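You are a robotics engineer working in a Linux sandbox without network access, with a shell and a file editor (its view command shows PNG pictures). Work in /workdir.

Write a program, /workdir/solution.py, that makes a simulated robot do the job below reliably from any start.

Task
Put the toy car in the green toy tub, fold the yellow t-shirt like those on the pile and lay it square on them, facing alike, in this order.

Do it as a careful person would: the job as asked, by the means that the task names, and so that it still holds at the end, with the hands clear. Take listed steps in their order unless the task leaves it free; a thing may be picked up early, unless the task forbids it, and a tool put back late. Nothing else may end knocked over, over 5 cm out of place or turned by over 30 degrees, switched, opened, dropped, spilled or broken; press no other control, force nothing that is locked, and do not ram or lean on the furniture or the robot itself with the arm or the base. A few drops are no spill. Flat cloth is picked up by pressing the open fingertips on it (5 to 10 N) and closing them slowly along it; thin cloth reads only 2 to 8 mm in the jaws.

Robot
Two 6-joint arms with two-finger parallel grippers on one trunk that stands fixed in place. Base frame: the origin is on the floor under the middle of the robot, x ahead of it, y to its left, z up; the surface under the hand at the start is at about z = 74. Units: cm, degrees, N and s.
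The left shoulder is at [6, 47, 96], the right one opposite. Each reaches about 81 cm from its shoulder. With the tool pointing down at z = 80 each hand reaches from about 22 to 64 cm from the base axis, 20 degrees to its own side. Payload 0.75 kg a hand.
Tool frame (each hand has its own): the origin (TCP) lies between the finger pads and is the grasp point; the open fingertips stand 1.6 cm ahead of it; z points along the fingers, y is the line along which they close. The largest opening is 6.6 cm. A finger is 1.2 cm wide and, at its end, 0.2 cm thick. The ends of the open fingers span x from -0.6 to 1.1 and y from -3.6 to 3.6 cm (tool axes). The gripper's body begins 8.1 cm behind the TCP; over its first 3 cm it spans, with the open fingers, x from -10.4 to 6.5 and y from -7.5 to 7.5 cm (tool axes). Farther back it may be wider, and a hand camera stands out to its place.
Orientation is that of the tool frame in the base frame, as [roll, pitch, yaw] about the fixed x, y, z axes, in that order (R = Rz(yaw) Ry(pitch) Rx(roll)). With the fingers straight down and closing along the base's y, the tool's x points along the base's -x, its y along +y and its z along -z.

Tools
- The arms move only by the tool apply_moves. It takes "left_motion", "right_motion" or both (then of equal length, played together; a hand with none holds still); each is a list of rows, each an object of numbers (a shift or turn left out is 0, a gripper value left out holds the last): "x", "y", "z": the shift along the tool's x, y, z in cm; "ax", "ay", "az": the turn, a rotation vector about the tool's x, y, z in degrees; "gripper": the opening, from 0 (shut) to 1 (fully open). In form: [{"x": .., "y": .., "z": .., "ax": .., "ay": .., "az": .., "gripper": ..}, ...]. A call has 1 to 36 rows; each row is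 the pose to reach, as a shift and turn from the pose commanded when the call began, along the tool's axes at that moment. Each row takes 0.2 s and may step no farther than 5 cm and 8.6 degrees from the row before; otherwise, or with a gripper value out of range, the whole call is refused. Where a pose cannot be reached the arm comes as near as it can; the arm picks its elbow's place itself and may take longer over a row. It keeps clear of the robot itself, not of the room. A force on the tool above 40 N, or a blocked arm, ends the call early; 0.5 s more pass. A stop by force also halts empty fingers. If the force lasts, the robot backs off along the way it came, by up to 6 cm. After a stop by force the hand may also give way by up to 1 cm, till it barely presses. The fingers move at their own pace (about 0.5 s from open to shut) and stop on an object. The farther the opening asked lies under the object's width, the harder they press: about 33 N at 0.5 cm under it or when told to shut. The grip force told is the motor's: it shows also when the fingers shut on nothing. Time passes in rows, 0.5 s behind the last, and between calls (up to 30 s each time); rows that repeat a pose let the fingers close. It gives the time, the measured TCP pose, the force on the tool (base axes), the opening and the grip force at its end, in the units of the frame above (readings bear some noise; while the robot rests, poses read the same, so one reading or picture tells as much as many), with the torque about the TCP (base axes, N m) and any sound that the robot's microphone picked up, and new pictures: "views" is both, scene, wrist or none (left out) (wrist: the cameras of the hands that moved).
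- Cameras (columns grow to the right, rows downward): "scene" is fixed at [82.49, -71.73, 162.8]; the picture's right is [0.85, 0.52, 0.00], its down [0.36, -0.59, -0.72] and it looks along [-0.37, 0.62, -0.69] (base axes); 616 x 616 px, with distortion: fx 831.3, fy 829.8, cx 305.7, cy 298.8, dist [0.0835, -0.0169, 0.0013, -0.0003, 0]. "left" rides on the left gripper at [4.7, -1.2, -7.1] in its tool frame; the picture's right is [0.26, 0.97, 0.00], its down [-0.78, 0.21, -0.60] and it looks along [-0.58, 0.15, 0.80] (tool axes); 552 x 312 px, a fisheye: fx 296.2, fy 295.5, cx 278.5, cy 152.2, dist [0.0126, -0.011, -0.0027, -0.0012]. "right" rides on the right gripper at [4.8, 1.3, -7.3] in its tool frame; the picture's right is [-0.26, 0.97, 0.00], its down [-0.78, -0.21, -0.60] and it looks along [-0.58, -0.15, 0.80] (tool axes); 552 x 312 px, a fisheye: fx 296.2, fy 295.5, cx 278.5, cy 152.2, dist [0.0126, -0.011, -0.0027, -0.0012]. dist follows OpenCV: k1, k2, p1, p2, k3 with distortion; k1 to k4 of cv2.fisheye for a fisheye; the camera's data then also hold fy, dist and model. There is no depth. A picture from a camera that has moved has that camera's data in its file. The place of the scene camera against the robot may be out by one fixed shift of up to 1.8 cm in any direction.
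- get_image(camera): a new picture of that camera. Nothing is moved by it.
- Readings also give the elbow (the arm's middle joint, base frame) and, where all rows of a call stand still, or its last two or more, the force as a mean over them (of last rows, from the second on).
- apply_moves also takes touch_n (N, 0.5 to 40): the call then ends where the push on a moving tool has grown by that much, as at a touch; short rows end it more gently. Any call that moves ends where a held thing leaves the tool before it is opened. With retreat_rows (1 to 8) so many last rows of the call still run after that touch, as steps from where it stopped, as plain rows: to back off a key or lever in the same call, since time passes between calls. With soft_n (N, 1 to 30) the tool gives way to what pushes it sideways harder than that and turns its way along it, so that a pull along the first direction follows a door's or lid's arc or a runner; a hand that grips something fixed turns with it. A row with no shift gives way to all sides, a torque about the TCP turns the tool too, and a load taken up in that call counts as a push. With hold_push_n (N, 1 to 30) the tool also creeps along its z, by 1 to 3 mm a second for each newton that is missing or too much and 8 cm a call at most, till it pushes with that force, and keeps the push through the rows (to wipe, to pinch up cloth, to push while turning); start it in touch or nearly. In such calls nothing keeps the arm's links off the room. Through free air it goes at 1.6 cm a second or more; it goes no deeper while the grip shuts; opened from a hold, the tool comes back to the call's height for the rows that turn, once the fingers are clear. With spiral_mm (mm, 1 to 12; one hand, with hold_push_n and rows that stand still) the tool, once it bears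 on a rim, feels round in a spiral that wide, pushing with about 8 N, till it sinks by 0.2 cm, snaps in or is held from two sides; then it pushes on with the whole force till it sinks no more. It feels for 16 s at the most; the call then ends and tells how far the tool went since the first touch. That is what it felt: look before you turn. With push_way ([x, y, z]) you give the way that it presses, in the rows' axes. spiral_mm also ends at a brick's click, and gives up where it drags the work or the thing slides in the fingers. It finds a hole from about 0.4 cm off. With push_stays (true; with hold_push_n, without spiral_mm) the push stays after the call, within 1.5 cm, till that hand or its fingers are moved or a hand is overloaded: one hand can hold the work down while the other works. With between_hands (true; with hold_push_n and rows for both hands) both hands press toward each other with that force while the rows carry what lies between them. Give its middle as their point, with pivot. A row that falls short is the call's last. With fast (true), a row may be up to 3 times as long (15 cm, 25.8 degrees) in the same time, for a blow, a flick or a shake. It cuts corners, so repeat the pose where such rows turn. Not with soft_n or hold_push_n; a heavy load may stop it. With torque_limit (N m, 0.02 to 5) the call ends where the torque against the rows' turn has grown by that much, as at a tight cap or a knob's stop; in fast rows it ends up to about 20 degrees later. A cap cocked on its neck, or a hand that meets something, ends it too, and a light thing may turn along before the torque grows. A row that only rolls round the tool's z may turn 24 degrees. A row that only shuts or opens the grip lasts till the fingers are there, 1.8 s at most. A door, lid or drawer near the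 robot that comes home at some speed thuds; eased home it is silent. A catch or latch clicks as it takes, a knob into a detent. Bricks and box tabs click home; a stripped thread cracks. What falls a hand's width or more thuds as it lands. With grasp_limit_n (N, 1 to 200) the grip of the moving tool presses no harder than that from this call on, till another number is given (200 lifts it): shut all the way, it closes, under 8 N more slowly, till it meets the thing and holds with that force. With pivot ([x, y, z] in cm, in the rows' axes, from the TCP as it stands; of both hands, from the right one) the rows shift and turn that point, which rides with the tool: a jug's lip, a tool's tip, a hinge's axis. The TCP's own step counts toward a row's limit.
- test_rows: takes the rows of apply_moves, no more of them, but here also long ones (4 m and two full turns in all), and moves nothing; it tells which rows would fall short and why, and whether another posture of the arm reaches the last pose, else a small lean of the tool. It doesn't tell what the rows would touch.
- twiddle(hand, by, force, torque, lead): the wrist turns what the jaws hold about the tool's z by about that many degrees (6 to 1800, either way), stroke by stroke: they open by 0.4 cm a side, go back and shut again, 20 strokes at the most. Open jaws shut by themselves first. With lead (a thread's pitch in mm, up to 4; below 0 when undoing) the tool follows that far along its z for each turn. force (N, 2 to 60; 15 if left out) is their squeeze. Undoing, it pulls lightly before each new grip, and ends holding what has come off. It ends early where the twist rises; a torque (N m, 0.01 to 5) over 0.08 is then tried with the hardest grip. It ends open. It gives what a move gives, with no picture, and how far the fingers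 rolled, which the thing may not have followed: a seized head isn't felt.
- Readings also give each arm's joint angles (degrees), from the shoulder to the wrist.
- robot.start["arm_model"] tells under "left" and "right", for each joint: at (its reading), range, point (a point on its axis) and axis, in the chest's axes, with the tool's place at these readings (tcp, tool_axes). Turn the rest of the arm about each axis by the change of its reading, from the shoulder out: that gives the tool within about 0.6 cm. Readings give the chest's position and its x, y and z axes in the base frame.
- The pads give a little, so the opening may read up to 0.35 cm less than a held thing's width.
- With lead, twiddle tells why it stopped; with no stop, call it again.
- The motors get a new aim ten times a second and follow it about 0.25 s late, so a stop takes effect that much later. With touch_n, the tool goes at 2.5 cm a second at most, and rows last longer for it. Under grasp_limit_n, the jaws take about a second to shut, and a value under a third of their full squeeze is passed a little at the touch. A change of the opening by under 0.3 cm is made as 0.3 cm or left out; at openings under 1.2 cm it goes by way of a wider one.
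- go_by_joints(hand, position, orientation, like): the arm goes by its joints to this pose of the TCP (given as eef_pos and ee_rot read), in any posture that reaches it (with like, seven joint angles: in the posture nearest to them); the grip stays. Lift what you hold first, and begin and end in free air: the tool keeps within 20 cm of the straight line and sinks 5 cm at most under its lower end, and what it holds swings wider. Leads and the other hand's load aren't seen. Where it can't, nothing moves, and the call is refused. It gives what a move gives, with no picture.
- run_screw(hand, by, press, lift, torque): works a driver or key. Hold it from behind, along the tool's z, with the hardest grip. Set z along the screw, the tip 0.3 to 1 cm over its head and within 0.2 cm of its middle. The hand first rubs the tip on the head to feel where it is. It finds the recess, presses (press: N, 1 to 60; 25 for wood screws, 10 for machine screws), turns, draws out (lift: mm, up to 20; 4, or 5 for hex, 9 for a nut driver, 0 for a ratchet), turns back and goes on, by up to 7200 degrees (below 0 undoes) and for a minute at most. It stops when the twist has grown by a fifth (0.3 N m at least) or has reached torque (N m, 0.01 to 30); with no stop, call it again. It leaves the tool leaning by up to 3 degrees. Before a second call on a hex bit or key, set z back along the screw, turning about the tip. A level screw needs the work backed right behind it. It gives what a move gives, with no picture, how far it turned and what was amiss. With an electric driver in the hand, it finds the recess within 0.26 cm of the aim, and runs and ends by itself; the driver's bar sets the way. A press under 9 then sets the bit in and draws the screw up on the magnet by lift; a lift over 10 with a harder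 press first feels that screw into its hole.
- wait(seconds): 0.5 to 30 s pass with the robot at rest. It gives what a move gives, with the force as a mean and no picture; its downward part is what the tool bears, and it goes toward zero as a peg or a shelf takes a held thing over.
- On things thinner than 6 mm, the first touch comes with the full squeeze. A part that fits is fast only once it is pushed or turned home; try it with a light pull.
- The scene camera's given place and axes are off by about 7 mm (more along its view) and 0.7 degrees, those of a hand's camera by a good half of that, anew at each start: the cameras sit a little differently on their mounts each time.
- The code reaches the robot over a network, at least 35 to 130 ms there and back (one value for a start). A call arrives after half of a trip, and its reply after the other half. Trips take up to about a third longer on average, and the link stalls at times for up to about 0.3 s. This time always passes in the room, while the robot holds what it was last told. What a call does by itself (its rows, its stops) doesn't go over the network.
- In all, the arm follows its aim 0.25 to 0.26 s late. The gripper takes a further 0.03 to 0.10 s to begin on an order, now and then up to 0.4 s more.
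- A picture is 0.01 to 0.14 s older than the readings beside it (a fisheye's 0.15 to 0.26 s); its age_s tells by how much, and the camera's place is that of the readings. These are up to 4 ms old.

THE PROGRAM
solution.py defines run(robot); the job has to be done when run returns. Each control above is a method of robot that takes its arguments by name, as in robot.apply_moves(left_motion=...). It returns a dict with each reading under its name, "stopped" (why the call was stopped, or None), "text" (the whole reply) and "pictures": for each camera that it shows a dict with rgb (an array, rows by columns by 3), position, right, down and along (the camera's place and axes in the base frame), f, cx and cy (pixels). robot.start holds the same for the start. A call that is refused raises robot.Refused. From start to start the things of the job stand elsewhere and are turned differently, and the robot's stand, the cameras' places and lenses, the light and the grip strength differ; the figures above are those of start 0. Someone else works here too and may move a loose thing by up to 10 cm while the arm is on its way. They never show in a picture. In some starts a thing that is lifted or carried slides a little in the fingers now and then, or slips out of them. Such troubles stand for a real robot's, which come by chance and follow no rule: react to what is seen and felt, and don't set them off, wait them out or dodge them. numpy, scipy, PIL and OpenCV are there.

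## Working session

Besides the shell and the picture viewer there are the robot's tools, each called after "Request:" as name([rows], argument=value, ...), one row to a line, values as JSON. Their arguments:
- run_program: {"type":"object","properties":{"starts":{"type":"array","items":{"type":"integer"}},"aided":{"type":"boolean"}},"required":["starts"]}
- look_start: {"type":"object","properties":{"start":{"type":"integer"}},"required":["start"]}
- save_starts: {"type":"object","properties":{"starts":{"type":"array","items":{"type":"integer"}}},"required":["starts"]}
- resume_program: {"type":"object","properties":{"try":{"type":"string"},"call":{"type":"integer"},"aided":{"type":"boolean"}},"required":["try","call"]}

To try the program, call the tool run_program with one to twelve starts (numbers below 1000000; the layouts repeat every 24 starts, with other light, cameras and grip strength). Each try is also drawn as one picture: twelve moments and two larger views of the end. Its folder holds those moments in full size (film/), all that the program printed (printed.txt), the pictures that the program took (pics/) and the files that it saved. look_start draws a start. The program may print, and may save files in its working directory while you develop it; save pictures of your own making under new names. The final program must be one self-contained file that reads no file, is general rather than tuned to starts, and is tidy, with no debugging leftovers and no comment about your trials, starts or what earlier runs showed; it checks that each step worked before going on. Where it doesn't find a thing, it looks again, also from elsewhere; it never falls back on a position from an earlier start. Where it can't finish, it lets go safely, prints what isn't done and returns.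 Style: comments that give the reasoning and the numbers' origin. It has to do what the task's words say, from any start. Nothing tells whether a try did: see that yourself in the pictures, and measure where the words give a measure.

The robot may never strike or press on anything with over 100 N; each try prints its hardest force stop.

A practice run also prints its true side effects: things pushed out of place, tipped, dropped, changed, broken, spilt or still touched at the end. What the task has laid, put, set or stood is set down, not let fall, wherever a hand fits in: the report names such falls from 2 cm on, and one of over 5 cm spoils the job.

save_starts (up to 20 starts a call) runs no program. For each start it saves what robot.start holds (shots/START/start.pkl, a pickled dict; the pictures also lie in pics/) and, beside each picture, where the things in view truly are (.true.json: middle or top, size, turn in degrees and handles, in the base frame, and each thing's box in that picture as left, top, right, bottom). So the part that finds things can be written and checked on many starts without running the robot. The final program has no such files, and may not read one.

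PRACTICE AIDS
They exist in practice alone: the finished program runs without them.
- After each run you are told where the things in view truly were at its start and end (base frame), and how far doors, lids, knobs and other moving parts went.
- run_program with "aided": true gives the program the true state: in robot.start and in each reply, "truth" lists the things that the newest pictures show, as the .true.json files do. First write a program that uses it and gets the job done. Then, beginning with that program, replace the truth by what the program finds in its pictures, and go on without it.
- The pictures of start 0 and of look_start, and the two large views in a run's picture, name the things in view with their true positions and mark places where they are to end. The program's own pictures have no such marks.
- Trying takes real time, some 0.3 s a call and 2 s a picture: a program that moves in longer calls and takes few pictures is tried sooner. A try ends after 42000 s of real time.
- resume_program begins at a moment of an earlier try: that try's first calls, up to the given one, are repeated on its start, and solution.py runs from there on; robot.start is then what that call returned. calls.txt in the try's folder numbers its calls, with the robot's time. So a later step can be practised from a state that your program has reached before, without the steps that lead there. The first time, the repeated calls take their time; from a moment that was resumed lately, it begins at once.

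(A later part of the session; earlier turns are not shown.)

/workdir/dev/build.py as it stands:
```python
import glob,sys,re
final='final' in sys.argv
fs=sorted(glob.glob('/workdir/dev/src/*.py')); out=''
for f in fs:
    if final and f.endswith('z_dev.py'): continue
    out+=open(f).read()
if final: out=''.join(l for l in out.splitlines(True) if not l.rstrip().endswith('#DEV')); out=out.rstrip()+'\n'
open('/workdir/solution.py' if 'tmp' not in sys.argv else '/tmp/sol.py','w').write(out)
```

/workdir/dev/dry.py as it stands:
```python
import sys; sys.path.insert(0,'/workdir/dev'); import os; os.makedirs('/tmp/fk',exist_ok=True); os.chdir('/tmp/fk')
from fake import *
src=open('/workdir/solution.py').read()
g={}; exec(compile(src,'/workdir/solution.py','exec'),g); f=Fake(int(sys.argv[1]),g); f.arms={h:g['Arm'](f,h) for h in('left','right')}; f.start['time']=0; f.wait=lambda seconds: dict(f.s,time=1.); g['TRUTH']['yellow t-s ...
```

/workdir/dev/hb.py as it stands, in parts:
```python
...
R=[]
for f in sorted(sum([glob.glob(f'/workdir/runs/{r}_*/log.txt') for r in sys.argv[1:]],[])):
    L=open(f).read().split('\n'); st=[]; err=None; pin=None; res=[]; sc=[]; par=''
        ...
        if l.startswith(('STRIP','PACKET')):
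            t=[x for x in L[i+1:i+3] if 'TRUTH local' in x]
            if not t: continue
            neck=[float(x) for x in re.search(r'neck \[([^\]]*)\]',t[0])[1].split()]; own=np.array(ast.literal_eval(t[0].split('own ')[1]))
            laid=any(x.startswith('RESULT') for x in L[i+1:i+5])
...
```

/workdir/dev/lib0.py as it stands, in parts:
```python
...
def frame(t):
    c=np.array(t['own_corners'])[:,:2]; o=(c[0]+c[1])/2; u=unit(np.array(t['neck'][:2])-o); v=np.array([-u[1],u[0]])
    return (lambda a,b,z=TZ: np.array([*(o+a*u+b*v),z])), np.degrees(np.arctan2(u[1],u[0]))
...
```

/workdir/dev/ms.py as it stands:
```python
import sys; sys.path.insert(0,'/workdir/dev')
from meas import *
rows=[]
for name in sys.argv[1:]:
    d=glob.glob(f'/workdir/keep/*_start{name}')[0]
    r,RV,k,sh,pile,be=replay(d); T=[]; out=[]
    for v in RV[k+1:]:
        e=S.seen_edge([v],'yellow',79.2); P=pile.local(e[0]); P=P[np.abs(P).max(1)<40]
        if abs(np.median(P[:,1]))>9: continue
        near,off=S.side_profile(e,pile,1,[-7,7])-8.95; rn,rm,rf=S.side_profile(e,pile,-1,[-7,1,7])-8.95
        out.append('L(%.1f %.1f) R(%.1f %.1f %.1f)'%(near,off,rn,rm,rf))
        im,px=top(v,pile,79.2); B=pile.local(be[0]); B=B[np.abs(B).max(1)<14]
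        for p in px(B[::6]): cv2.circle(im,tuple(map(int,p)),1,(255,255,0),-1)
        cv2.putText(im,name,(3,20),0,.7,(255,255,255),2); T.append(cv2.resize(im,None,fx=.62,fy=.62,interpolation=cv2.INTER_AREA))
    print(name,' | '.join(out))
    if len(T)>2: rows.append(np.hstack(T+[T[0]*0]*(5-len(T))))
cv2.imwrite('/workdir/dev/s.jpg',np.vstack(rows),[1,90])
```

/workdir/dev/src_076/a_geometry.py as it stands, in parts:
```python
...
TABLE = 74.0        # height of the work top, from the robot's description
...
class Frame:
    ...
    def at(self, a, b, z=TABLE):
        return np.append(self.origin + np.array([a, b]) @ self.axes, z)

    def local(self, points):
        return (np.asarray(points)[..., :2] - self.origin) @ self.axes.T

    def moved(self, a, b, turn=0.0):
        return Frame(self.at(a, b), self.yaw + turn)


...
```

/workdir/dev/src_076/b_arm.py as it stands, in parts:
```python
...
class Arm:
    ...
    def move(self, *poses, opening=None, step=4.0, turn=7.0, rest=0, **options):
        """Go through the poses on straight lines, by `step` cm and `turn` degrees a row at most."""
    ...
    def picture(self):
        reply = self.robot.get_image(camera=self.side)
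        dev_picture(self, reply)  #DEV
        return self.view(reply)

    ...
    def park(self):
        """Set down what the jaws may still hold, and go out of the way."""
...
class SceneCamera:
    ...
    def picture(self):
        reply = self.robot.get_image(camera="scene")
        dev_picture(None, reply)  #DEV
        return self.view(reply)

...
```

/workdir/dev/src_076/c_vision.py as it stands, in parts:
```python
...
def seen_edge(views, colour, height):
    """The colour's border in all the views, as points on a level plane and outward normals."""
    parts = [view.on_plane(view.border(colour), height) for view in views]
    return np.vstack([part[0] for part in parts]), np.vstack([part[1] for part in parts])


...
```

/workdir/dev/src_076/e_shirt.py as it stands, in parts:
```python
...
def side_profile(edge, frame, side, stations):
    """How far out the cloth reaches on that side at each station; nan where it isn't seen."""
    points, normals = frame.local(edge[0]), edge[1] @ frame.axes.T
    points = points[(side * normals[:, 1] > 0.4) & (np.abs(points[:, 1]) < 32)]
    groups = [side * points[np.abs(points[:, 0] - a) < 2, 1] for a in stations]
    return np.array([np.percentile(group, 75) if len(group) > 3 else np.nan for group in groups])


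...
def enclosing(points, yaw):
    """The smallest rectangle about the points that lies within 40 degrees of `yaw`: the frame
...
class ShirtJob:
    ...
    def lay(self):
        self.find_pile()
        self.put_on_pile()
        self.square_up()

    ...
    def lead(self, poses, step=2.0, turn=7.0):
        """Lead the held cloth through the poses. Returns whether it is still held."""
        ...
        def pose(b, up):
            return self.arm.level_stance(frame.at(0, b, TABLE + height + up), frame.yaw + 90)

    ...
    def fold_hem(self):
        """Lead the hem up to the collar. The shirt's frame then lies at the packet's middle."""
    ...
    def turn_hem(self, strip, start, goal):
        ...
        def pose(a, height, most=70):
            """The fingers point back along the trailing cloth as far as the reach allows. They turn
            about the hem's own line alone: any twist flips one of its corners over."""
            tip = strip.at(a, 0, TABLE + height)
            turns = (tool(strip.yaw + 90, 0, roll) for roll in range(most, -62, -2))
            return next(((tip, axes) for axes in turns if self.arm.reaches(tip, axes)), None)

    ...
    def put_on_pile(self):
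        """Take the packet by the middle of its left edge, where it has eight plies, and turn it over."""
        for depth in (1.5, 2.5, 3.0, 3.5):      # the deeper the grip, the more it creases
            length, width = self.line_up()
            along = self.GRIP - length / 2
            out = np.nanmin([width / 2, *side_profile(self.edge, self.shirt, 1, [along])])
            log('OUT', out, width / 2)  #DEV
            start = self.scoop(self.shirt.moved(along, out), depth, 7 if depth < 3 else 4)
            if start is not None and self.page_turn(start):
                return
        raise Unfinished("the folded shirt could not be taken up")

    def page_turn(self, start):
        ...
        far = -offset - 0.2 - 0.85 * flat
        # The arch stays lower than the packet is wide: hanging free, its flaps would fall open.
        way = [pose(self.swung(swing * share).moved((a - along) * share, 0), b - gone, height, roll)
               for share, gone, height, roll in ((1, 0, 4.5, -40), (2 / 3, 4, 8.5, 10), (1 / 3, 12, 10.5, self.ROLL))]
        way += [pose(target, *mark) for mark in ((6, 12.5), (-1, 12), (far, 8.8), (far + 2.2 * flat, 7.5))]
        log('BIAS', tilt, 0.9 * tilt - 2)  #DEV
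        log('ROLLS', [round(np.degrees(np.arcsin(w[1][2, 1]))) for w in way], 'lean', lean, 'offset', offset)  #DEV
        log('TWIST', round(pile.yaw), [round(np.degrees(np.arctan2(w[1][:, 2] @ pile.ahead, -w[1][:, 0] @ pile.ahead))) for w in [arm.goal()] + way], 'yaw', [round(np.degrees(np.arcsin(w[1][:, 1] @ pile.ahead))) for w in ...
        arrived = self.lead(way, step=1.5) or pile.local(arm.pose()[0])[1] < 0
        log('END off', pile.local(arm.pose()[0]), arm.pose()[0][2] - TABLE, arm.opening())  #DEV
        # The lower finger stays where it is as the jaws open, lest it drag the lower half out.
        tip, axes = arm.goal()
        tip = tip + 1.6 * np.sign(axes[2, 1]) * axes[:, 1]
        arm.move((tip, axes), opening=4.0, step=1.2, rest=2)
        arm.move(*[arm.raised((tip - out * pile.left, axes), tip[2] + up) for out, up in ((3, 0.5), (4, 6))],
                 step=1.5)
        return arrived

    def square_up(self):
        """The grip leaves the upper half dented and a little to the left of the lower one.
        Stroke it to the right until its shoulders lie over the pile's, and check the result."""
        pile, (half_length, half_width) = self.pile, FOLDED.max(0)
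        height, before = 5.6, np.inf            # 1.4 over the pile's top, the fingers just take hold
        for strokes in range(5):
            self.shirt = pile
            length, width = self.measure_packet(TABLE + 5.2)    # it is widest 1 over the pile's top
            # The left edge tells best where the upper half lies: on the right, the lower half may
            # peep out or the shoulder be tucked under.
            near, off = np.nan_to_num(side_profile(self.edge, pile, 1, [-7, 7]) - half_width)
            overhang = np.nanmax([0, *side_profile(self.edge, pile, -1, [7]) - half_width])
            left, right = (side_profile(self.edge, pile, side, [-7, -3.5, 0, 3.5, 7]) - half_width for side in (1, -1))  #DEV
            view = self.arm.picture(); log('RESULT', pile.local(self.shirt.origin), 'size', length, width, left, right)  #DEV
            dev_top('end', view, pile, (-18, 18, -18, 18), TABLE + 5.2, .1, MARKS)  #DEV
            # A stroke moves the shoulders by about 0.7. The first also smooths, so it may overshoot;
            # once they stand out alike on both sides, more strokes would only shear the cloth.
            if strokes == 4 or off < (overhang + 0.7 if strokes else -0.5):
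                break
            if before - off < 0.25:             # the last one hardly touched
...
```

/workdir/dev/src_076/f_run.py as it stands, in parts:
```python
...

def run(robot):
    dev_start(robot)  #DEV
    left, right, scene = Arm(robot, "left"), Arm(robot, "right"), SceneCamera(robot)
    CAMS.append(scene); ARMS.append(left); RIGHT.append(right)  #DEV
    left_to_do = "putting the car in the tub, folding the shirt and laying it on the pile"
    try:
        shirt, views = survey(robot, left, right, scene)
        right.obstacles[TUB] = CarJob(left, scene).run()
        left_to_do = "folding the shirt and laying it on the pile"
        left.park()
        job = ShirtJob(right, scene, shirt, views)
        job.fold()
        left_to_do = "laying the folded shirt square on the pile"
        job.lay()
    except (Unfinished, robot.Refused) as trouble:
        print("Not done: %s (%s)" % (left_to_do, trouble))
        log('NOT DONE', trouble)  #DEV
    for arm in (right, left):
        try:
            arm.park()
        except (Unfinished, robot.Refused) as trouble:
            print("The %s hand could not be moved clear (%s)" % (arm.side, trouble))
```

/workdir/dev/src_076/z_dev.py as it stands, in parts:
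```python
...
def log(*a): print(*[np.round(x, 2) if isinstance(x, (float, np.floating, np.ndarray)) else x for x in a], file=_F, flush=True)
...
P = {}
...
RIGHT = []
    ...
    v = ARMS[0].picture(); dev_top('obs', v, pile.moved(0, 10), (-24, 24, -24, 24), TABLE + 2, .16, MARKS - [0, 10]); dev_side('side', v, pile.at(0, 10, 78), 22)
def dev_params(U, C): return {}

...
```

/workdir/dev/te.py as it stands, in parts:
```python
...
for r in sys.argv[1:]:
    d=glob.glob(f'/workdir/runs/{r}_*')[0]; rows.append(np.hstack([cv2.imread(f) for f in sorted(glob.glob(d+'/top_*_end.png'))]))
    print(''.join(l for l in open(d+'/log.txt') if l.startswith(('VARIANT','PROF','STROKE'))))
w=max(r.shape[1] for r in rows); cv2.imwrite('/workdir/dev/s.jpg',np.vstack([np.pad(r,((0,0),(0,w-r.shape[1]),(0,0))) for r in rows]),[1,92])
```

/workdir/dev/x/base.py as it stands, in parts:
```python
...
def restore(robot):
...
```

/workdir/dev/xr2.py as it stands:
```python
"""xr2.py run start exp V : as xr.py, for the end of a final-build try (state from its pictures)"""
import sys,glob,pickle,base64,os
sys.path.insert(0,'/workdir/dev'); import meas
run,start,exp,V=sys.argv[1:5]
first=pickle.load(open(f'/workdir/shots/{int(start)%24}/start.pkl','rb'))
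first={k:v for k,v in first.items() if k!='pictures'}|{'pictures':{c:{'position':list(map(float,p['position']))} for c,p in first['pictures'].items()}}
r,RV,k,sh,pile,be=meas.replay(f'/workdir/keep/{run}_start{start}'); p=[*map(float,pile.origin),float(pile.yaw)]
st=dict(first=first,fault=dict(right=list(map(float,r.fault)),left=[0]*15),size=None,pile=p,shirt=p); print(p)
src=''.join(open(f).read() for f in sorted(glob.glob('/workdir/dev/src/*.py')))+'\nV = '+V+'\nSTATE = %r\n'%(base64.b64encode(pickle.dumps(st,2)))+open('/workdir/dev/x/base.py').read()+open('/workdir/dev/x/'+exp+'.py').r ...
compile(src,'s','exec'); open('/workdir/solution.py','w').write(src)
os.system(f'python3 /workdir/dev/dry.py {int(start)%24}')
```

```bash
cd /workdir && python3 - <<'E'
p='dev/src/e_shirt.py'; s=open(p).read()
s=s.replace('''            tip = strip.at(a, 0, TABLE + height)
''','''            tip = strip.at(a, -P['hb'] * min(1, (a - start) / span), TABLE + height)
''')
s=s.replace('''        for depth in (1.5, 2.5, 3.0, 3.5):      # the deeper''','''        for depth in (P['sd'], 2.5, 3.0, 3.5):      # the deeper''')
s=s.replace('''        arrived = self.lead(way, step=1.5) or pile.local(arm.pose()[0])[1] < 0
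''','''        dev_shear('scooped', self.shirt)  #DEV
        arrived = self.lead(way, step=1.5) or pile.local(arm.pose()[0])[1] < 0
        dev_shear('turned', pile)  #DEV
''')
s=s.replace('''        arm.move((tip, axes), opening=4.0, step=1.2, rest=2)
''','''        arm.move((tip, axes), opening=4.0, step=1.2, rest=2)
        dev_shear('opened', pile)  #DEV
''')
open(p,'w').write(s)
p='dev/src/z_dev.py'; s=open(p).read()
s=s.replace("def dev_params(U, C): return {}","""def dev_params(U, C): return dict(hb=1.2, sd=1.8, watch=0)
def dev_shear(name, frame):
    if not P['watch']: return
    v = RIGHT[0].picture(); t = TRUTH['yellow t-shirt']; cv2.imwrite('raw_%03d_%s.png' % (len(LOG), name), v.rgb[..., ::-1])
    log('SHEAR', name, 'neck', frame.local(t['neck']), 'own', frame.local(t['own_corners']).round(1).tolist(), 'tip', frame.local(RIGHT[0].pose()[0]))""")
open(p,'w').write(s)
p='dev/xr2.py'; s=open(p).read()
s=s.replace("src=''.join","""if sys.argv[5:]:
    v=[v for v in RV if v.n<=int(sys.argv[5])][-1]; fr,L,W=meas.S.enclosing(meas.S.seen_edge([v],'yellow',74.5)[0],sh.yaw); fr=fr.moved(-L/2*(L>35),0); st['shirt']=[*map(float,fr.origin),float(fr.yaw)]; print(v.n,st['shirt'],L,W)
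src=''.join""",1)
open(p,'w').write(s)
open('dev/x/u1.py','w').write('''
def run(robot):
    restore(robot)
    try: job.fold_hem(); job.lay()
    except Unfinished as e: print('NOT DONE', e)
    right.park()
''')
E
ls keep/076_start333 | grep right.png | tr '\n' ' '
```

```text
000_right.png 002_right.png 004_right.png 007_right.png 009_right.png 044_right.png 046_right.png 049_right.png 062_right.png 065_right.png 079_right.png 089_right.png 091_right.png 104_right.png 106_right.png 121_right.png 123_right.png 132_right.png 145_right.png 147_right.png 149_right.png 151_right.png 161_right.png 183_right.png 191_right.png 
```

```bash
cd /workdir && python3 dev/xr2.py 076 333 u1 "dict(hb=1.2,sd=1.8,watch=1)" 132 | tail -5
```

```text
  !! reach right 191 [0, 1] [ 27. -28.  78.] [ 40. -31.  80.  68.]
The shirt is folded to 21.3 x 17.8 cm and lies within 0.4 cm of the pile's edges.
dry 229
[41.52418097694334, -54.69726744299649, 19.39095785907682]
132 [27.006594390725297, -20.180171300360108, 6.488242162219706] 43.69868001545346 17.805735506466306
```

Request:
resume_program(try="076_start333", call=106, aided=true)

```text
start 333: the program ran to its end; ended at 326 s after 78 calls; force stops 0; side effects: none; picture: runs/077_start333/film.png
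truly, at the start (base frame, cm): toy car middle [33.4, 9.0, 76.2], turned 15.0 degrees; toy tub top [48.9, 27.4, 74.4], turned -120.0 degrees; yellow t-shirt middle [48.1, -13.9, 74.2], its own corners (two of the hem, then the upper outer ends) [[27.2, -33.3, 74.2], [23.1, -0.2, 74.2], [56.4, 12.5, 74.3], [62.6, -37.6, 74.3]], the middle of its top edge [68.2, -11.5, 74.2], 100% lying open; green toy tub middle [48.9, 27.4, 76.2], turned -120.0 degrees; white washing basket middle [80.5, 31.0, 77.5], turned -86.0 degrees
truly, at the end (base frame, cm): toy car middle [49.0, 27.5, 76.6], turned 60.0 degrees; toy tub top [48.9, 27.4, 74.4], turned -120.0 degrees; yellow t-shirt middle [42.3, -55.1, 79.5], its own corners (two of the hem, then the upper outer ends) [[50.9, -49.0, 78.7], [50.9, -53.9, 78.6], [44.7, -48.3, 79.4], [48.4, -56.9, 80.3]], the middle of its top edge [52.3, -52.0, 78.6], 25% lying open; folded blue t-shirt middle [42.4, -55.0, 77.1], turned -71.0 degrees; green toy tub middle [48.9, 27.4, 76.2], turned -120.0 degrees; folded red t-shirt middle [43.3, -54.0, 75.0], turned -74.0 degrees
The shirt is folded to 21.6 x 18.7 cm and lies within 1.3 cm of the pile's edges.
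```

```bash
cd /workdir && cat > dev/us.py <<'E'
import cv2,glob,sys,numpy as np,re,ast
rows=[]
for r in sys.argv[1:]:
    d=glob.glob(f'/workdir/runs/{r}_*')[0]; fs=sorted(glob.glob(d+'/top_*_packet.png'))[-1:]+sorted(glob.glob(d+'/top_*_end.png'))
    c=np.hstack([cv2.imread(f)[40:320,55:305] for f in fs]).astype(float); c=np.clip((c/np.percentile(c[...,2],90))**1.5*215,0,255).astype(np.uint8); cv2.putText(c,r,(3,16),0,.6,(255,255,255),2); rows.append(c)
    for l in open(d+'/log.txt'):
        if l.startswith(('VARIANT','PINCH','RESULT')): print(l.strip()[:130])
        if l.startswith(('SHEAR','  TRUTH local')):
            neck=[float(x) for x in re.search(r'neck \[([^\]]*)\]',l)[1].split()]; own=np.array(ast.literal_eval(l.split('own ')[1].split(' tip')[0]))
            print('   ',l.split()[1],'neck %.1f'%neck[1],'hem',own[:2,1],'cuffs',own[2:,1],'rel %.1f'%(own[:2,1].mean()-neck[1]))
w=max(r.shape[1] for r in rows); cv2.imwrite('/workdir/dev/s.jpg',np.vstack([np.pad(r,((0,0),(0,w-r.shape[1]),(0,0))) for r in rows]),[1,92])
E
python3 dev/us.py 077
```

```text
VARIANT {'hb': 1.2, 'sd': 1.8, 'watch': 1}
    local neck -0.1 hem [0.2 0.3] cuffs [-4.2  3.8] rel 0.4
PINCH 0.46 32.4
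    local neck -0.3 hem [-0.1  0.9] cuffs [-4.3  3.8] rel 0.8
    local neck -0.4 hem [-0.1  0.9] cuffs [-4.2  3.9] rel 0.8
    local neck -0.8 hem [-0.6  0.3] cuffs [-5.   3.2] rel 0.6
PINCH 0.62 33.4
    scooped neck -0.6 hem [-0.4  0.9] cuffs [-4.7  3.6] rel 0.9
    turned neck 1.2 hem [ 2.6 -2.1] cuffs [ 5.6 -3.1] rel -0.9
    opened neck 1.2 hem [ 2.6 -2.1] cuffs [ 5.6 -3.3] rel -1.0
    local neck 0.8 hem [ 2.2 -2.5] cuffs [ 4.8 -4.4] rel -0.9
RESULT [0.62 1.07] size 20.83 19.06 [0.92 0.92 1.11 1.25 1.17] [-1.99 -1.3  -0.8  -0.25 -0.48]
    local neck 0.2 hem [ 2.4 -2.3] cuffs [ 4.9 -4.4] rel -0.1
RESULT [0.62 0.94] size 21.09 18.76 [0.78 0.74 0.84 0.96 0.95] [-1.95 -1.35 -0.83 -0.28 -0.43]
    local neck -0.3 hem [ 2.4 -2.3] cuffs [ 4.9 -4.5] rel 0.4
RESULT [0.64 0.84] size 21.33 18.66 [0.46 0.36 0.45 0.66 0.72] [-1.76 -1.07 -0.77 -0.17 -0.17]
    local neck -0.6 hem [ 2.6 -2.1] cuffs [ 5.  -4.3] rel 0.9
RESULT [0.65 0.25] size 21.62 18.65 [-0.35 -0.56 -0.28 -0.01  0.14] [-0.79 -0.23 -0.16  0.3   0.41]
```

View /workdir/dev/s.jpg

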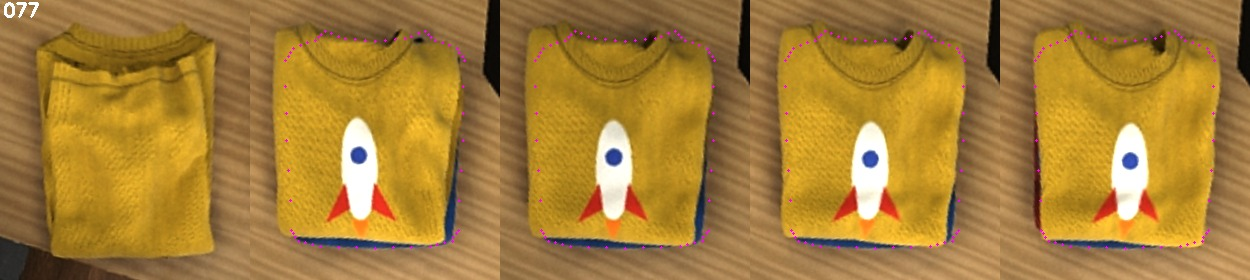

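```bash
cd /workdir && python3 dev/xr2.py 076 333 u1 "dict(hb=1.2,sd=1.5,watch=0)" 132 | tail -4
```

```text
The shirt is folded to 21.3 x 17.8 cm and lies within 0.4 cm of the pile's edges.
dry 229
[41.52418097694334, -54.69726744299649, 19.39095785907682]
132 [27.006594390725297, -20.180171300360108, 6.488242162219706] 43.69868001545346 17.805735506466306
```

Request:
resume_program(try="076_start333", call=106, aided=true)

```text
start 333: the program ran to its end; ended at 325 s after 75 calls; force stops 0; side effects: none; picture: runs/078_start333/film.png
truly, at the start (base frame, cm): toy car middle [33.4, 9.0, 76.2], turned 15.0 degrees; toy tub top [48.9, 27.4, 74.4], turned -120.0 degrees; yellow t-shirt middle [48.1, -13.9, 74.2], its own corners (two of the hem, then the upper outer ends) [[27.2, -33.3, 74.2], [23.1, -0.2, 74.2], [56.4, 12.5, 74.3], [62.6, -37.6, 74.3]], the middle of its top edge [68.2, -11.5, 74.2], 100% lying open; green toy tub middle [48.9, 27.4, 76.2], turned -120.0 degrees; white washing basket middle [80.5, 31.0, 77.5], turned -86.0 degrees
truly, at the end (base frame, cm): toy car middle [49.0, 27.5, 76.6], turned 60.0 degrees; toy tub top [48.9, 27.4, 74.4], turned -120.0 degrees; yellow t-shirt middle [42.2, -54.8, 79.6], its own corners (two of the hem, then the upper outer ends) [[50.0, -48.2, 78.9], [50.3, -53.1, 78.7], [44.6, -48.2, 79.7], [48.5, -56.7, 80.4]], the middle of its top edge [52.2, -51.8, 78.6], 26% lying open; folded blue t-shirt middle [42.4, -55.0, 77.1], turned -71.0 degrees; green toy tub middle [48.9, 27.4, 76.2], turned -120.0 degrees; folded red t-shirt middle [43.3, -54.0, 75.0], turned -74.0 degrees
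The shirt is folded to 21.6 x 18.6 cm and lies within 1.0 cm of the pile's edges.
```

```bash
cd /workdir && python3 dev/us.py 078; grep -h "LOW\|END off\|ROLLS\|OUT" runs/07[78]_*/log.txt; sed -n '/def page_turn/,/return arrived/p' dev/src/e_shirt.py | grep -v DEV | sed -n 14,24p
```

```text
VARIANT {'hb': 1.2, 'sd': 1.5, 'watch': 0}
    local neck -0.1 hem [0.3 0.3] cuffs [-4.1  3.8] rel 0.4
PINCH 0.46 32.9
    local neck -0.5 hem [-0.6  0. ] cuffs [-4.2  3.8] rel 0.2
    local neck -0.4 hem [-0.6  0. ] cuffs [-4.2  3.7] rel 0.1
    local neck -0.9 hem [-1.1 -0.4] cuffs [-4.6  3.4] rel 0.1
PINCH 0.59 33.0
    local neck 0.1 hem [ 2.2 -2.3] cuffs [ 4.  -4.6] rel -0.1
RESULT [0.58 1.27] size 21.09 18.31 [0.46 0.77 1.09 1.31 1.48] [-1.45 -1.24 -1.21 -1.16 -1.22]
    local neck -0.3 hem [ 2.9 -1.8] cuffs [ 4.7 -4.5] rel 0.9
RESULT [0.62 0.64] size 21.38 18.53 [0.35 0.37 0.55 0.75 0.83] [-1.26 -0.99 -0.8  -0.37 -0.29]
    local neck -0.6 hem [ 3.  -1.7] cuffs [ 4.7 -4.4] rel 1.2
RESULT [0.62 0.54] size 21.46 18.61 [0.21 0.25 0.4  0.66 0.76] [-1.22 -0.88 -0.65 -0.25 -0.15]
    local neck -0.7 hem [ 3.4 -1.3] cuffs [ 5.1 -4.2] rel 1.7
RESULT [0.69 0.17] size 21.62 18.58 [ 0.06 -0.01 -0.01  0.05  0.26] [-1.14 -0.64 -0.37  0.18  0.24]
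OUT 8.34 8.88
LOW [ 0.   -1.29]
ROLLS [-40, 10, 55, 55, 55, 55, 55] lean 0.3 offset 5.77
END off [ 0.91 -3.81] 6.43 0.59
OUT 8.53 8.89
LOW [ 0.15 -1.01]
ROLLS [-40, 10, 55, 55, 55, 55, 55] lean 0.29 offset 6.28
END off [ 0.94 -4.31] 6.43 0.51

        # Dragged by its edge the packet turns 2 degrees to the left; a hand that has to tilt to
        # reach the far side of the pile turns it to the right by about that tilt, and draws it on.
        last = pose(pile, -offset - 0.7, 8.5)
        tilt = self.lean_of(last, pile) - lean
        target = pile.moved(-0.1 * tilt, 0, 0.9 * tilt - 2)
        # Going 2.2 too far and back unrolls the edge, but only fingers that lie flat push it back.
        flat = np.clip((rolled(last) - 25) / 20, 0, 1)
        far = -offset - 0.2 - 0.85 * flat
        # The arch stays lower than the packet is wide: hanging free, its flaps would fall open.
        way = [pose(self.swung(swing * share).moved((a - along) * share, 0), b - gone, height, roll)
```

```bash
cd /workdir && sed 's/\[-7,1,7\])-8.95/[7,9.5,10.5])-8.95/' dev/ms.py > dev/ms2.py && python3 dev/ms2.py 294 299 300 305 310 318 319 323 324 329 333 334
```

```text
294 L(0.3 1.3) R(0.9 -0.1 -0.6) | L(0.1 1.2) R(1.3 0.3 -0.1) | L(-0.3 0.7) R(1.6 1.1 0.7) | L(-1.1 0.1) R(2.0 1.6 1.0)
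299 L(1.2 1.3) R(-0.1 -1.0 -1.1) | L(1.1 1.2) R(0.0 -1.0 -1.7) | L(0.9 1.0) R(0.2 -0.8 -1.3) | L(0.6 0.5) R(0.6 -0.2 -0.6) | L(0.6 0.5) R(0.5 -0.3 -0.7)
300 L(0.5 1.4) R(-0.3 -4.4 -5.0) | L(0.1 0.6) R(0.2 -3.2 -3.8) | L(-0.2 -0.3) R(0.8 -1.6 -2.3)
305 L(0.6 2.1) R(-0.7 -0.9 -1.3) | L(0.2 1.7) R(0.0 -0.3 -0.8) | L(0.1 1.7) R(0.1 -0.1 -0.8) | L(-0.4 1.0) R(1.0 0.6 -0.2) | L(-1.1 0.0) R(1.3 1.0 0.4)
310 L(0.2 1.6) R(-1.1 -2.0 -2.2) | L(-0.2 1.3) R(-0.9 -1.1 -1.4) | L(-0.2 1.2) R(-0.8 -1.0 -1.3) | L(-0.4 0.5) R(-0.3 -0.4 -0.6) | L(-0.4 0.4) R(-0.1 -0.3 -0.6)
318 L(-0.1 1.6) R(0.1 -0.5 -0.7) | L(-1.0 1.1) R(0.6 0.3 0.1)
319 L(1.1 1.2) R(-0.8 -1.4 -3.0) | L(0.7 0.8) R(0.1 -0.7 -2.2) | L(0.6 0.6) R(0.3 -0.3 -2.4)
323 L(0.5 1.4) R(-0.1 -0.3 -0.6) | L(0.1 1.0) R(1.0 0.1 -0.4)
324 L(-0.0 1.6) R(-0.7 -2.2 -6.1) | L(-0.5 1.4) R(-0.1 -1.2 -2.3) | L(-1.3 0.6) R(1.0 -0.1 -0.7)
329 L(0.3 1.4) R(0.6 -1.6 -2.2) | L(0.0 1.0) R(1.1 -0.2 -0.8)
333 L(0.3 1.0) R(0.4 0.1 -1.8) | L(0.2 0.4) R(1.1 0.8 0.3)
334 L(0.3 0.1) R(1.3 -0.2 -0.4) | L(0.0 -0.1) R(1.6 0.0 -0.2)
```

```bash
cd /workdir && python3 - <<'E'
p='dev/src/e_shirt.py'; s=open(p).read()
s=s.replace('''            tip = strip.at(a, -P['hb'] * min(1, (a - start) / span), TABLE + height)
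''','''            # The hem veers 1.2 to the right, as the grip on the packet will draw it that far to the left.
            tip = strip.at(a, -1.2 * min(1, (a - start) / span), TABLE + height)
''')
s=s.replace("(P['sd'], 2.5, 3.0, 3.5)","(1.8, 2.5, 3.0, 3.5)")
s=s.replace("far = -offset - 0.2 - 0.85 * flat","far = -offset - 0.5 - 0.85 * flat")
s=s.replace('''            # The left edge tells best where the upper half lies: on the right, the lower half may
            # peep out or the shoulder be tucked under.
''','''            # The left edge tells best where the upper half lies. On the right the lower half may peep
            # out, so only the very shoulder counts there, which is rounded off by 0.3.
''')
s=s.replace("side_profile(self.edge, pile, -1, [7]) - half_width])","side_profile(self.edge, pile, -1, [9.5]) + 0.3 - half_width])")
open(p,'w').write(s)
E
python3 dev/build.py final && awk 'length>120' solution.py; grep -n "DEV\|dev_\|P\[" solution.py; diff solution.py dev/final_076.py; mkdir -p /tmp/fk; L="0 6 11 17" dev/fk.sh
```

```text
1122,1123c1122
<             # The hem veers 1.2 to the right, as the grip on the packet will draw it that far to the left.
<             tip = strip.at(a, -1.2 * min(1, (a - start) / span), TABLE + height)
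---
>             tip = strip.at(a, 0, TABLE + height)
1184c1183
<         for depth in (1.8, 2.5, 3.0, 3.5):      # the deeper the grip, the more it creases
---
>         for depth in (1.5, 2.5, 3.0, 3.5):      # the deeper the grip, the more it creases
1214c1213
<         far = -offset - 0.5 - 0.85 * flat
---
>         far = -offset - 0.2 - 0.85 * flat
1236,1237c1235,1236
<             # The left edge tells best where the upper half lies. On the right the lower half may peep
<             # out, so only the very shoulder counts there, which is rounded off by 0.3.
---
>             # The left edge tells best where the upper half lies: on the right, the lower half may
>             # peep out or the shoulder be tucked under.
1239c1238
<             overhang = np.nanmax([0, *side_profile(self.edge, pile, -1, [9.5]) + 0.3 - half_width])
---
>             overhang = np.nanmax([0, *side_profile(self.edge, pile, -1, [7]) - half_width])
The shirt is folded to 21.7 x 18.0 cm and lies within 0.1 cm of the pile's edges. 0 t 240 stage 6  
The shirt is folded to 21.6 x 18.0 cm and lies within 0.1 cm of the pile's edges. 6 t 257 stage 6  
The shirt is folded to 21.6 x 18.0 cm and lies within 0.2 cm of the pile's edges. 11 t 259 stage 6  
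The shirt is folded to 21.6 x 18.0 cm and lies within 0.2 cm of the pile's edges. 17 t 255 stage 6  
```

```bash
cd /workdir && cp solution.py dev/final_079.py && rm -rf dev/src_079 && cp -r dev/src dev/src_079
```

```text
(no output)
```

Request:
run_program(starts=[336,341,342,343,346,347,348,350,353,355,357,358])

```text
start 336: the program ran to its end; ended at 270 s after 143 calls; force stops 0; side effects: none; picture: runs/079_start336/film.png
truly, at the start (base frame, cm): toy car middle [36.4, 4.7, 76.2], turned 9.0 degrees; toy tub top [56.8, 14.3, 74.4], turned -116.0 degrees; yellow t-shirt middle [53.1, -23.9, 74.2], its own corners (two of the hem, then the upper outer ends) [[32.2, -43.3, 74.2], [28.1, -10.2, 74.2], [61.4, 2.5, 74.3], [67.6, -47.6, 74.3]], the middle of its top edge [73.2, -21.5, 74.2], 100% lying open; green toy tub middle [56.8, 14.3, 76.2], turned -116.0 degrees
truly, at the end (base frame, cm): toy car middle [56.5, 13.8, 76.6], turned 65.0 degrees; toy tub top [56.8, 14.3, 74.4], turned -117.0 degrees; yellow t-shirt middle [46.9, -67.1, 79.6], its own corners (two of the hem, then the upper outer ends) [[55.8, -67.6, 79.2], [54.2, -69.0, 79.4], [52.8, -64.8, 79.4], [51.6, -72.0, 79.8]], the middle of its top edge [56.1, -68.7, 78.3], 26% lying open; folded blue t-shirt middle [47.9, -66.8, 77.1], turned -109.0 degrees; folded red t-shirt middle [48.8, -66.6, 75.0], turned -111.0 degrees; green toy tub middle [56.8, 14.3, 76.2], turned -117.0 degrees
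The shirt is folded to 21.9 x 17.6 cm and lies within 1.5 cm of the pile's edges.

start 341: the program ran to its end; ended at 311 s after 161 calls; force stops 0; side effects: none; picture: runs/079_start341/film.png
truly, at the start (base frame, cm): toy car middle [46.3, 12.7, 76.2], turned -65.0 degrees; toy tub top [64.2, 23.7, 74.4], turned -94.0 degrees; yellow t-shirt middle [58.1, -18.9, 74.2], its own corners (two of the hem, then the upper outer ends) [[37.2, -38.3, 74.2], [33.1, -5.2, 74.2], [66.4, 7.5, 74.3], [72.6, -42.6, 74.3]], the middle of its top edge [78.2, -16.5, 74.2], 100% lying open
truly, at the end (base frame, cm): toy car middle [63.1, 23.4, 76.6], turned -79.0 degrees; toy tub top [63.6, 23.8, 74.4], turned -91.0 degrees; yellow t-shirt middle [49.6, -63.7, 79.6], its own corners (two of the hem, then the upper outer ends) [[59.6, -60.3, 78.9], [53.8, -69.7, 79.0], [52.6, -58.3, 79.4], [56.6, -63.4, 79.1]], the middle of its top edge [60.8, -59.8, 78.5], 27% lying open; folded blue t-shirt middle [50.6, -63.3, 77.1], turned -72.0 degrees; folded red t-shirt middle [51.5, -62.2, 75.0], turned -75.0 degrees; green toy tub middle [63.6, 23.8, 76.2], turned -91.0 degrees
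Not done: laying the folded shirt square on the pile (it is folded to 22.3 x 20.2 cm and lies within 2.7 cm of the pile's edges)

start 342: the program ran to its end; ended at 288 s after 152 calls; force stops 0; side effects: none; picture: runs/079_start342/film.png
truly, at the start (base frame, cm): toy car middle [37.2, 13.2, 76.2], turned 60.0 degrees; toy tub top [49.0, -1.8, 74.4], turned -93.0 degrees; yellow t-shirt middle [58.8, -28.1, 74.2], its own corners (two of the hem, then the upper outer ends) [[37.8, -47.4, 74.2], [33.8, -14.4, 74.2], [67.2, -1.7, 74.3], [73.2, -51.8, 74.3]], the middle of its top edge [78.9, -25.7, 74.2], 100% lying open; green toy tub middle [49.0, -1.8, 76.2], turned -93.0 degrees
truly, at the end (base frame, cm): toy car middle [48.6, -1.5, 76.6], turned 88.0 degrees; toy tub top [48.8, -1.7, 74.4], turned -92.0 degrees; yellow t-shirt middle [50.8, -72.2, 79.4], its own corners (two of the hem, then the upper outer ends) [[60.3, -68.6, 78.6], [59.8, -73.0, 78.4], [53.6, -66.3, 79.2], [57.2, -73.6, 80.1]], the middle of its top edge [61.8, -70.2, 78.3], 26% lying open
The shirt is folded to 21.9 x 18.6 cm and lies within 0.9 cm of the pile's edges.

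start 343: the program ran to its end; ended at 297 s after 161 calls; force stops 0; side effects: none; picture: runs/079_start343/film.png
truly, at the start (base frame, cm): toy car middle [36.6, 20.1, 76.2], turned 141.0 degrees; toy tub top [49.7, 20.3, 74.4], turned -97.0 degrees; yellow t-shirt middle [58.1, -18.9, 74.2], its own corners (two of the hem, then the upper outer ends) [[37.2, -38.3, 74.2], [33.1, -5.2, 74.2], [66.4, 7.5, 74.3], [72.6, -42.6, 74.3]], the middle of its top edge [78.2, -16.5, 74.2], 100% lying open; green toy tub middle [49.7, 20.3, 76.2], turned -97.0 degrees
truly, at the end (base frame, cm): toy car middle [49.6, 19.7, 76.6], turned -96.0 degrees; toy tub top [49.7, 20.3, 74.4], turned -97.0 degrees; yellow t-shirt middle [57.0, -56.1, 79.6], its own corners (two of the hem, then the upper outer ends) [[66.8, -50.3, 79.0], [65.8, -57.8, 78.7], [60.6, -50.8, 79.2], [61.8, -60.3, 80.8]], the middle of its top edge [67.3, -55.8, 78.4], 25% lying open; green toy tub middle [49.7, 20.3, 76.2], turned -97.0 degrees; folded blue t-shirt middle [58.2, -56.0, 77.1], turned -85.0 degrees; folded red t-shirt middle [59.5, -55.3, 75.0], turned -88.0 degrees
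The shirt is folded to 21.3 x 18.8 cm and lies within 1.7 cm of the pile's edges.

start 346: the program ran to its end; ended at 295 s after 164 calls; force stops 0; side effects: none; picture: runs/079_start346/film.png
truly, at the start (base frame, cm): toy car middle [38.5, 15.0, 76.2], turned -146.0 degrees; toy tub top [54.1, 12.2, 74.4], turned -96.0 degrees; yellow t-shirt middle [59.9, -24.9, 74.2], its own corners (two of the hem, then the upper outer ends) [[38.7, -44.0, 74.2], [35.1, -10.9, 74.2], [68.6, 1.4, 74.3], [74.1, -48.8, 74.3]], the middle of its top edge [80.1, -22.7, 74.2], 100% lying open; green toy tub middle [54.1, 12.2, 76.2], turned -96.0 degrees
truly, at the end (base frame, cm): toy car middle [53.8, 12.0, 76.6], turned -95.0 degrees; toy tub top [54.1, 12.2, 74.4], turned -96.0 degrees; yellow t-shirt middle [46.2, -66.9, 79.6], its own corners (two of the hem, then the upper outer ends) [[56.7, -64.8, 78.4], [49.2, -65.6, 79.0], [50.2, -61.9, 80.3], [52.2, -69.0, 80.2]], the middle of its top edge [57.1, -68.0, 78.7], 26% lying open; folded blue t-shirt middle [46.7, -67.0, 77.1], turned -95.0 degrees; folded red t-shirt middle [47.7, -67.2, 75.0], turned -98.0 degrees; green toy tub middle [54.1, 12.2, 76.2], turned -96.0 degrees
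The shirt is folded to 21.4 x 19.1 cm and lies within 1.0 cm of the pile's edges.

start 347: the program ran to its end; ended at 343 s after 172 calls; force stops 0; side effects: none; picture: runs/079_start347/film.png
truly, at the start (base frame, cm): toy car middle [41.1, -6.3, 76.2], turned 83.0 degrees; toy tub top [55.3, 9.4, 74.4], turned -56.0 degrees; yellow t-shirt middle [47.3, -30.1, 74.2], its own corners (two of the hem, then the upper outer ends) [[26.1, -49.1, 74.2], [22.5, -16.0, 74.2], [56.1, -3.8, 74.3], [61.4, -54.0, 74.3]], the middle of its top edge [67.5, -28.0, 74.2], 100% lying open; green toy tub middle [55.3, 9.4, 76.2], turned -56.0 degrees
truly, at the end (base frame, cm): toy car middle [55.2, 9.0, 76.6], turned 128.0 degrees; toy tub top [55.3, 9.4, 74.4], turned -56.0 degrees; yellow t-shirt middle [48.7, -73.8, 79.6], its own corners (two of the hem, then the upper outer ends) [[56.1, -70.7, 78.8], [57.0, -72.5, 78.5], [51.8, -67.1, 79.2], [55.8, -75.2, 80.8]], the middle of its top edge [58.6, -67.7, 78.1], 27% lying open; fan capacitor middle [30.4, 70.6, 74.9], turned -84.0 degrees; orange tape roll middle [41.0, 71.0, 74.9], turned 90.0 degrees; green toy tub middle [55.3, 9.4, 76.2], turned -56.0 degrees
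The shirt is folded to 21.5 x 18.2 cm and lies within 1.0 cm of the pile's edges.

start 348: the program ran to its end; ended at 295 s after 156 calls; force stops 0; side effects: none; picture: runs/079_start348/film.png
truly, at the start (base frame, cm): toy car middle [36.8, 18.0, 76.2], turned -102.0 degrees; toy tub top [49.9, 28.8, 74.4], turned -71.0 degrees; yellow t-shirt middle [48.1, -13.9, 74.2], its own corners (two of the hem, then the upper outer ends) [[27.2, -33.3, 74.2], [23.1, -0.2, 74.2], [56.4, 12.5, 74.3], [62.6, -37.5, 74.3]], the middle of its top edge [68.2, -11.4, 74.2], 100% lying open; green toy tub middle [49.9, 28.8, 76.2], turned -71.0 degrees
truly, at the end (base frame, cm): toy car middle [50.2, 28.5, 76.6], turned -70.0 degrees; toy tub top [49.9, 28.8, 74.4], turned -71.0 degrees; yellow t-shirt middle [39.0, -51.1, 79.5], its own corners (two of the hem, then the upper outer ends) [[47.5, -50.8, 79.4], [45.7, -55.6, 78.3], [45.3, -48.7, 79.3], [44.5, -54.9, 80.1]], the middle of its top edge [49.6, -55.2, 78.3], 27% lying open; folded blue t-shirt middle [40.0, -51.6, 77.1], turned -111.0 degrees; folded red t-shirt middle [40.9, -51.2, 75.0], turned -114.0 degrees; green toy tub middle [49.9, 28.8, 76.2], turned -71.0 degrees
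The shirt is folded to 22.8 x 19.0 cm and lies within 1.7 cm of the pile's edges.

start 350: the program ran to its end; ended at 341 s after 181 calls; force stops 0; side effects: none; picture: runs/079_start350/film.png
truly, at the start (base frame, cm): toy car middle [33.0, 9.9, 76.2], turned 150.0 degrees; toy tub top [46.3, 10.5, 74.4], turned -102.0 degrees; yellow t-shirt middle [58.0, -24.0, 74.2], its own corners (two of the hem, then the upper outer ends) [[36.9, -43.2, 74.2], [33.1, -10.2, 74.2], [66.5, 2.4, 74.3], [72.3, -47.8, 74.3]], the middle of its top edge [78.2, -21.7, 74.2], 100% lying open; green toy tub middle [46.3, 10.5, 76.2], turned -102.0 degrees
truly, at the end (base frame, cm): toy car middle [46.4, 10.6, 76.6], turned 78.0 degrees; toy tub top [46.3, 10.5, 74.4], turned -102.0 degrees; yellow t-shirt middle [49.8, -61.6, 79.7], its own corners (two of the hem, then the upper outer ends) [[58.3, -57.9, 79.2], [58.9, -63.6, 78.4], [53.1, -56.0, 79.1], [55.6, -64.3, 80.3]], the middle of its top edge [61.3, -59.8, 78.3], 27% lying open; folded blue t-shirt middle [50.6, -61.8, 77.1], turned -78.0 degrees; green toy tub middle [46.3, 10.5, 76.2], turned -102.0 degrees; folded red t-shirt middle [51.7, -60.6, 75.0], turned -80.0 degrees
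The shirt is folded to 21.9 x 18.9 cm and lies within 1.4 cm of the pile's edges.

start 353: the program ran to its end; ended at 360 s after 187 calls; force stops 0; side effects: none; picture: runs/079_start353/film.png
truly, at the start (base frame, cm): toy car middle [36.5, 15.7, 76.2], turned 119.0 degrees; toy tub top [49.0, 10.8, 74.4], turned -87.0 degrees; yellow t-shirt middle [55.7, -24.0, 74.2], its own corners (two of the hem, then the upper outer ends) [[36.0, -44.6, 74.2], [29.9, -11.9, 74.2], [62.3, 2.9, 74.3], [71.7, -46.7, 74.3]], the middle of its top edge [75.6, -20.2, 74.2], 100% lying open; green toy tub middle [49.0, 10.8, 76.2], turned -87.0 degrees
truly, at the end (base frame, cm): toy car middle [48.3, 11.3, 76.6], turned 96.0 degrees; toy tub top [49.0, 10.8, 74.4], turned -87.0 degrees; yellow t-shirt middle [51.6, -63.5, 79.5], its own corners (two of the hem, then the upper outer ends) [[60.1, -60.1, 79.2], [60.0, -63.0, 79.4], [54.9, -58.4, 79.7], [57.3, -63.7, 80.5]], the middle of its top edge [62.6, -63.1, 78.5], 27% lying open; green toy tub middle [49.0, 10.8, 76.2], turned -87.0 degrees; folded blue t-shirt middle [52.9, -64.1, 77.1], turned -81.0 degrees; folded red t-shirt middle [53.9, -62.5, 75.0], turned -86.0 degrees
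The shirt is folded to 22.1 x 19.5 cm and lies within 1.7 cm of the pile's edges.

start 355: the program ran to its end; ended at 290 s after 150 calls; force stops 0; side effects: none; picture: runs/079_start355/film.png
truly, at the start (base frame, cm): toy car middle [33.2, 13.9, 76.2], turned 155.0 degrees; toy tub top [56.4, 13.8, 74.4], turned -86.0 degrees; yellow t-shirt middle [54.5, -22.8, 74.2], its own corners (two of the hem, then the upper outer ends) [[33.4, -42.0, 74.2], [29.6, -8.9, 74.2], [63.1, 3.5, 74.3], [68.7, -46.6, 74.3]], the middle of its top edge [74.7, -20.6, 74.2], 100% lying open; green toy tub middle [56.4, 13.8, 76.2], turned -86.0 degrees
truly, at the end (base frame, cm): toy car middle [55.9, 13.6, 76.6], turned 95.0 degrees; toy tub top [56.4, 13.8, 74.4], turned -86.0 degrees; yellow t-shirt middle [44.8, -67.2, 79.6], its own corners (two of the hem, then the upper outer ends) [[52.6, -68.8, 79.5], [51.2, -73.4, 79.2], [50.7, -65.5, 79.9], [49.6, -71.7, 80.7]], the middle of its top edge [53.2, -69.7, 78.6], 26% lying open; folded blue t-shirt middle [45.2, -66.8, 77.1], turned -104.0 degrees; folded red t-shirt middle [46.2, -66.8, 75.0], turned -106.0 degrees; green toy tub middle [56.4, 13.8, 76.2], turned -86.0 degrees
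The shirt is folded to 21.1 x 18.9 cm and lies within 1.6 cm of the pile's edges.

start 357: the program ran to its end; ended at 331 s after 180 calls; force stops 0; side effects: none; picture: runs/079_start357/film.png
truly, at the start (base frame, cm): toy car middle [33.4, 9.0, 76.2], turned 15.0 degrees; toy tub top [48.9, 27.4, 74.4], turned -120.0 degrees; yellow t-shirt middle [48.1, -13.9, 74.2], its own corners (two of the hem, then the upper outer ends) [[27.2, -33.3, 74.2], [23.1, -0.2, 74.2], [56.4, 12.5, 74.3], [62.6, -37.6, 74.3]], the middle of its top edge [68.2, -11.5, 74.2], 100% lying open; green toy tub middle [48.9, 27.4, 76.2], turned -120.0 degrees
truly, at the end (base frame, cm): toy car middle [48.9, 27.3, 76.6], turned 60.0 degrees; toy tub top [48.9, 27.4, 74.4], turned -120.0 degrees; yellow t-shirt middle [42.2, -56.1, 79.6], its own corners (two of the hem, then the upper outer ends) [[51.1, -53.8, 78.7], [50.2, -54.2, 79.7], [45.6, -51.2, 79.4], [48.4, -57.6, 80.2]], the middle of its top edge [52.2, -52.9, 78.6], 26% lying open; folded blue t-shirt middle [42.4, -55.0, 77.1], turned -71.0 degrees; green toy tub middle [48.9, 27.4, 76.2], turned -120.0 degrees; folded red t-shirt middle [43.3, -54.0, 75.0], turned -74.0 degrees
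The shirt is folded to 21.4 x 18.8 cm and lies within 2.2 cm of the pile's edges.

start 358: the program ran to its end; ended at 262 s after 136 calls; force stops 0; side effects: none; picture: runs/079_start358/film.png
truly, at the start (base frame, cm): toy car middle [35.0, 0.7, 76.2], turned -21.0 degrees; toy tub top [57.2, 11.8, 74.4], turned -91.0 degrees; yellow t-shirt middle [53.1, -23.9, 74.2], its own corners (two of the hem, then the upper outer ends) [[32.2, -43.3, 74.2], [28.1, -10.2, 74.2], [61.4, 2.5, 74.3], [67.6, -47.6, 74.3]], the middle of its top edge [73.2, -21.5, 74.2], 100% lying open; green toy tub middle [57.2, 11.8, 76.2], turned -91.0 degrees; folded blue t-shirt middle [49.7, -69.2, 77.1], turned -77.0 degrees; folded red t-shirt middle [50.7, -67.9, 75.0], turned -79.0 degrees
truly, at the end (base frame, cm): toy car middle [57.1, 12.1, 76.6], turned -91.0 degrees; toy tub top [57.2, 11.8, 74.4], turned -91.0 degrees; yellow t-shirt middle [49.5, -70.4, 79.8], its own corners (two of the hem, then the upper outer ends) [[58.4, -66.4, 79.0], [57.8, -69.5, 78.3], [53.2, -65.4, 79.4], [55.3, -73.6, 81.4]], the middle of its top edge [59.3, -67.3, 78.3], 25% lying open; folded blue t-shirt middle [49.7, -69.2, 77.1], turned -77.0 degrees; folded red t-shirt middle [50.7, -67.9, 75.0], turned -79.0 degrees; green toy tub middle [57.2, 11.8, 76.2], turned -91.0 degrees
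The shirt is folded to 21.0 x 18.4 cm and lies within 1.9 cm of the pile's edges.
```

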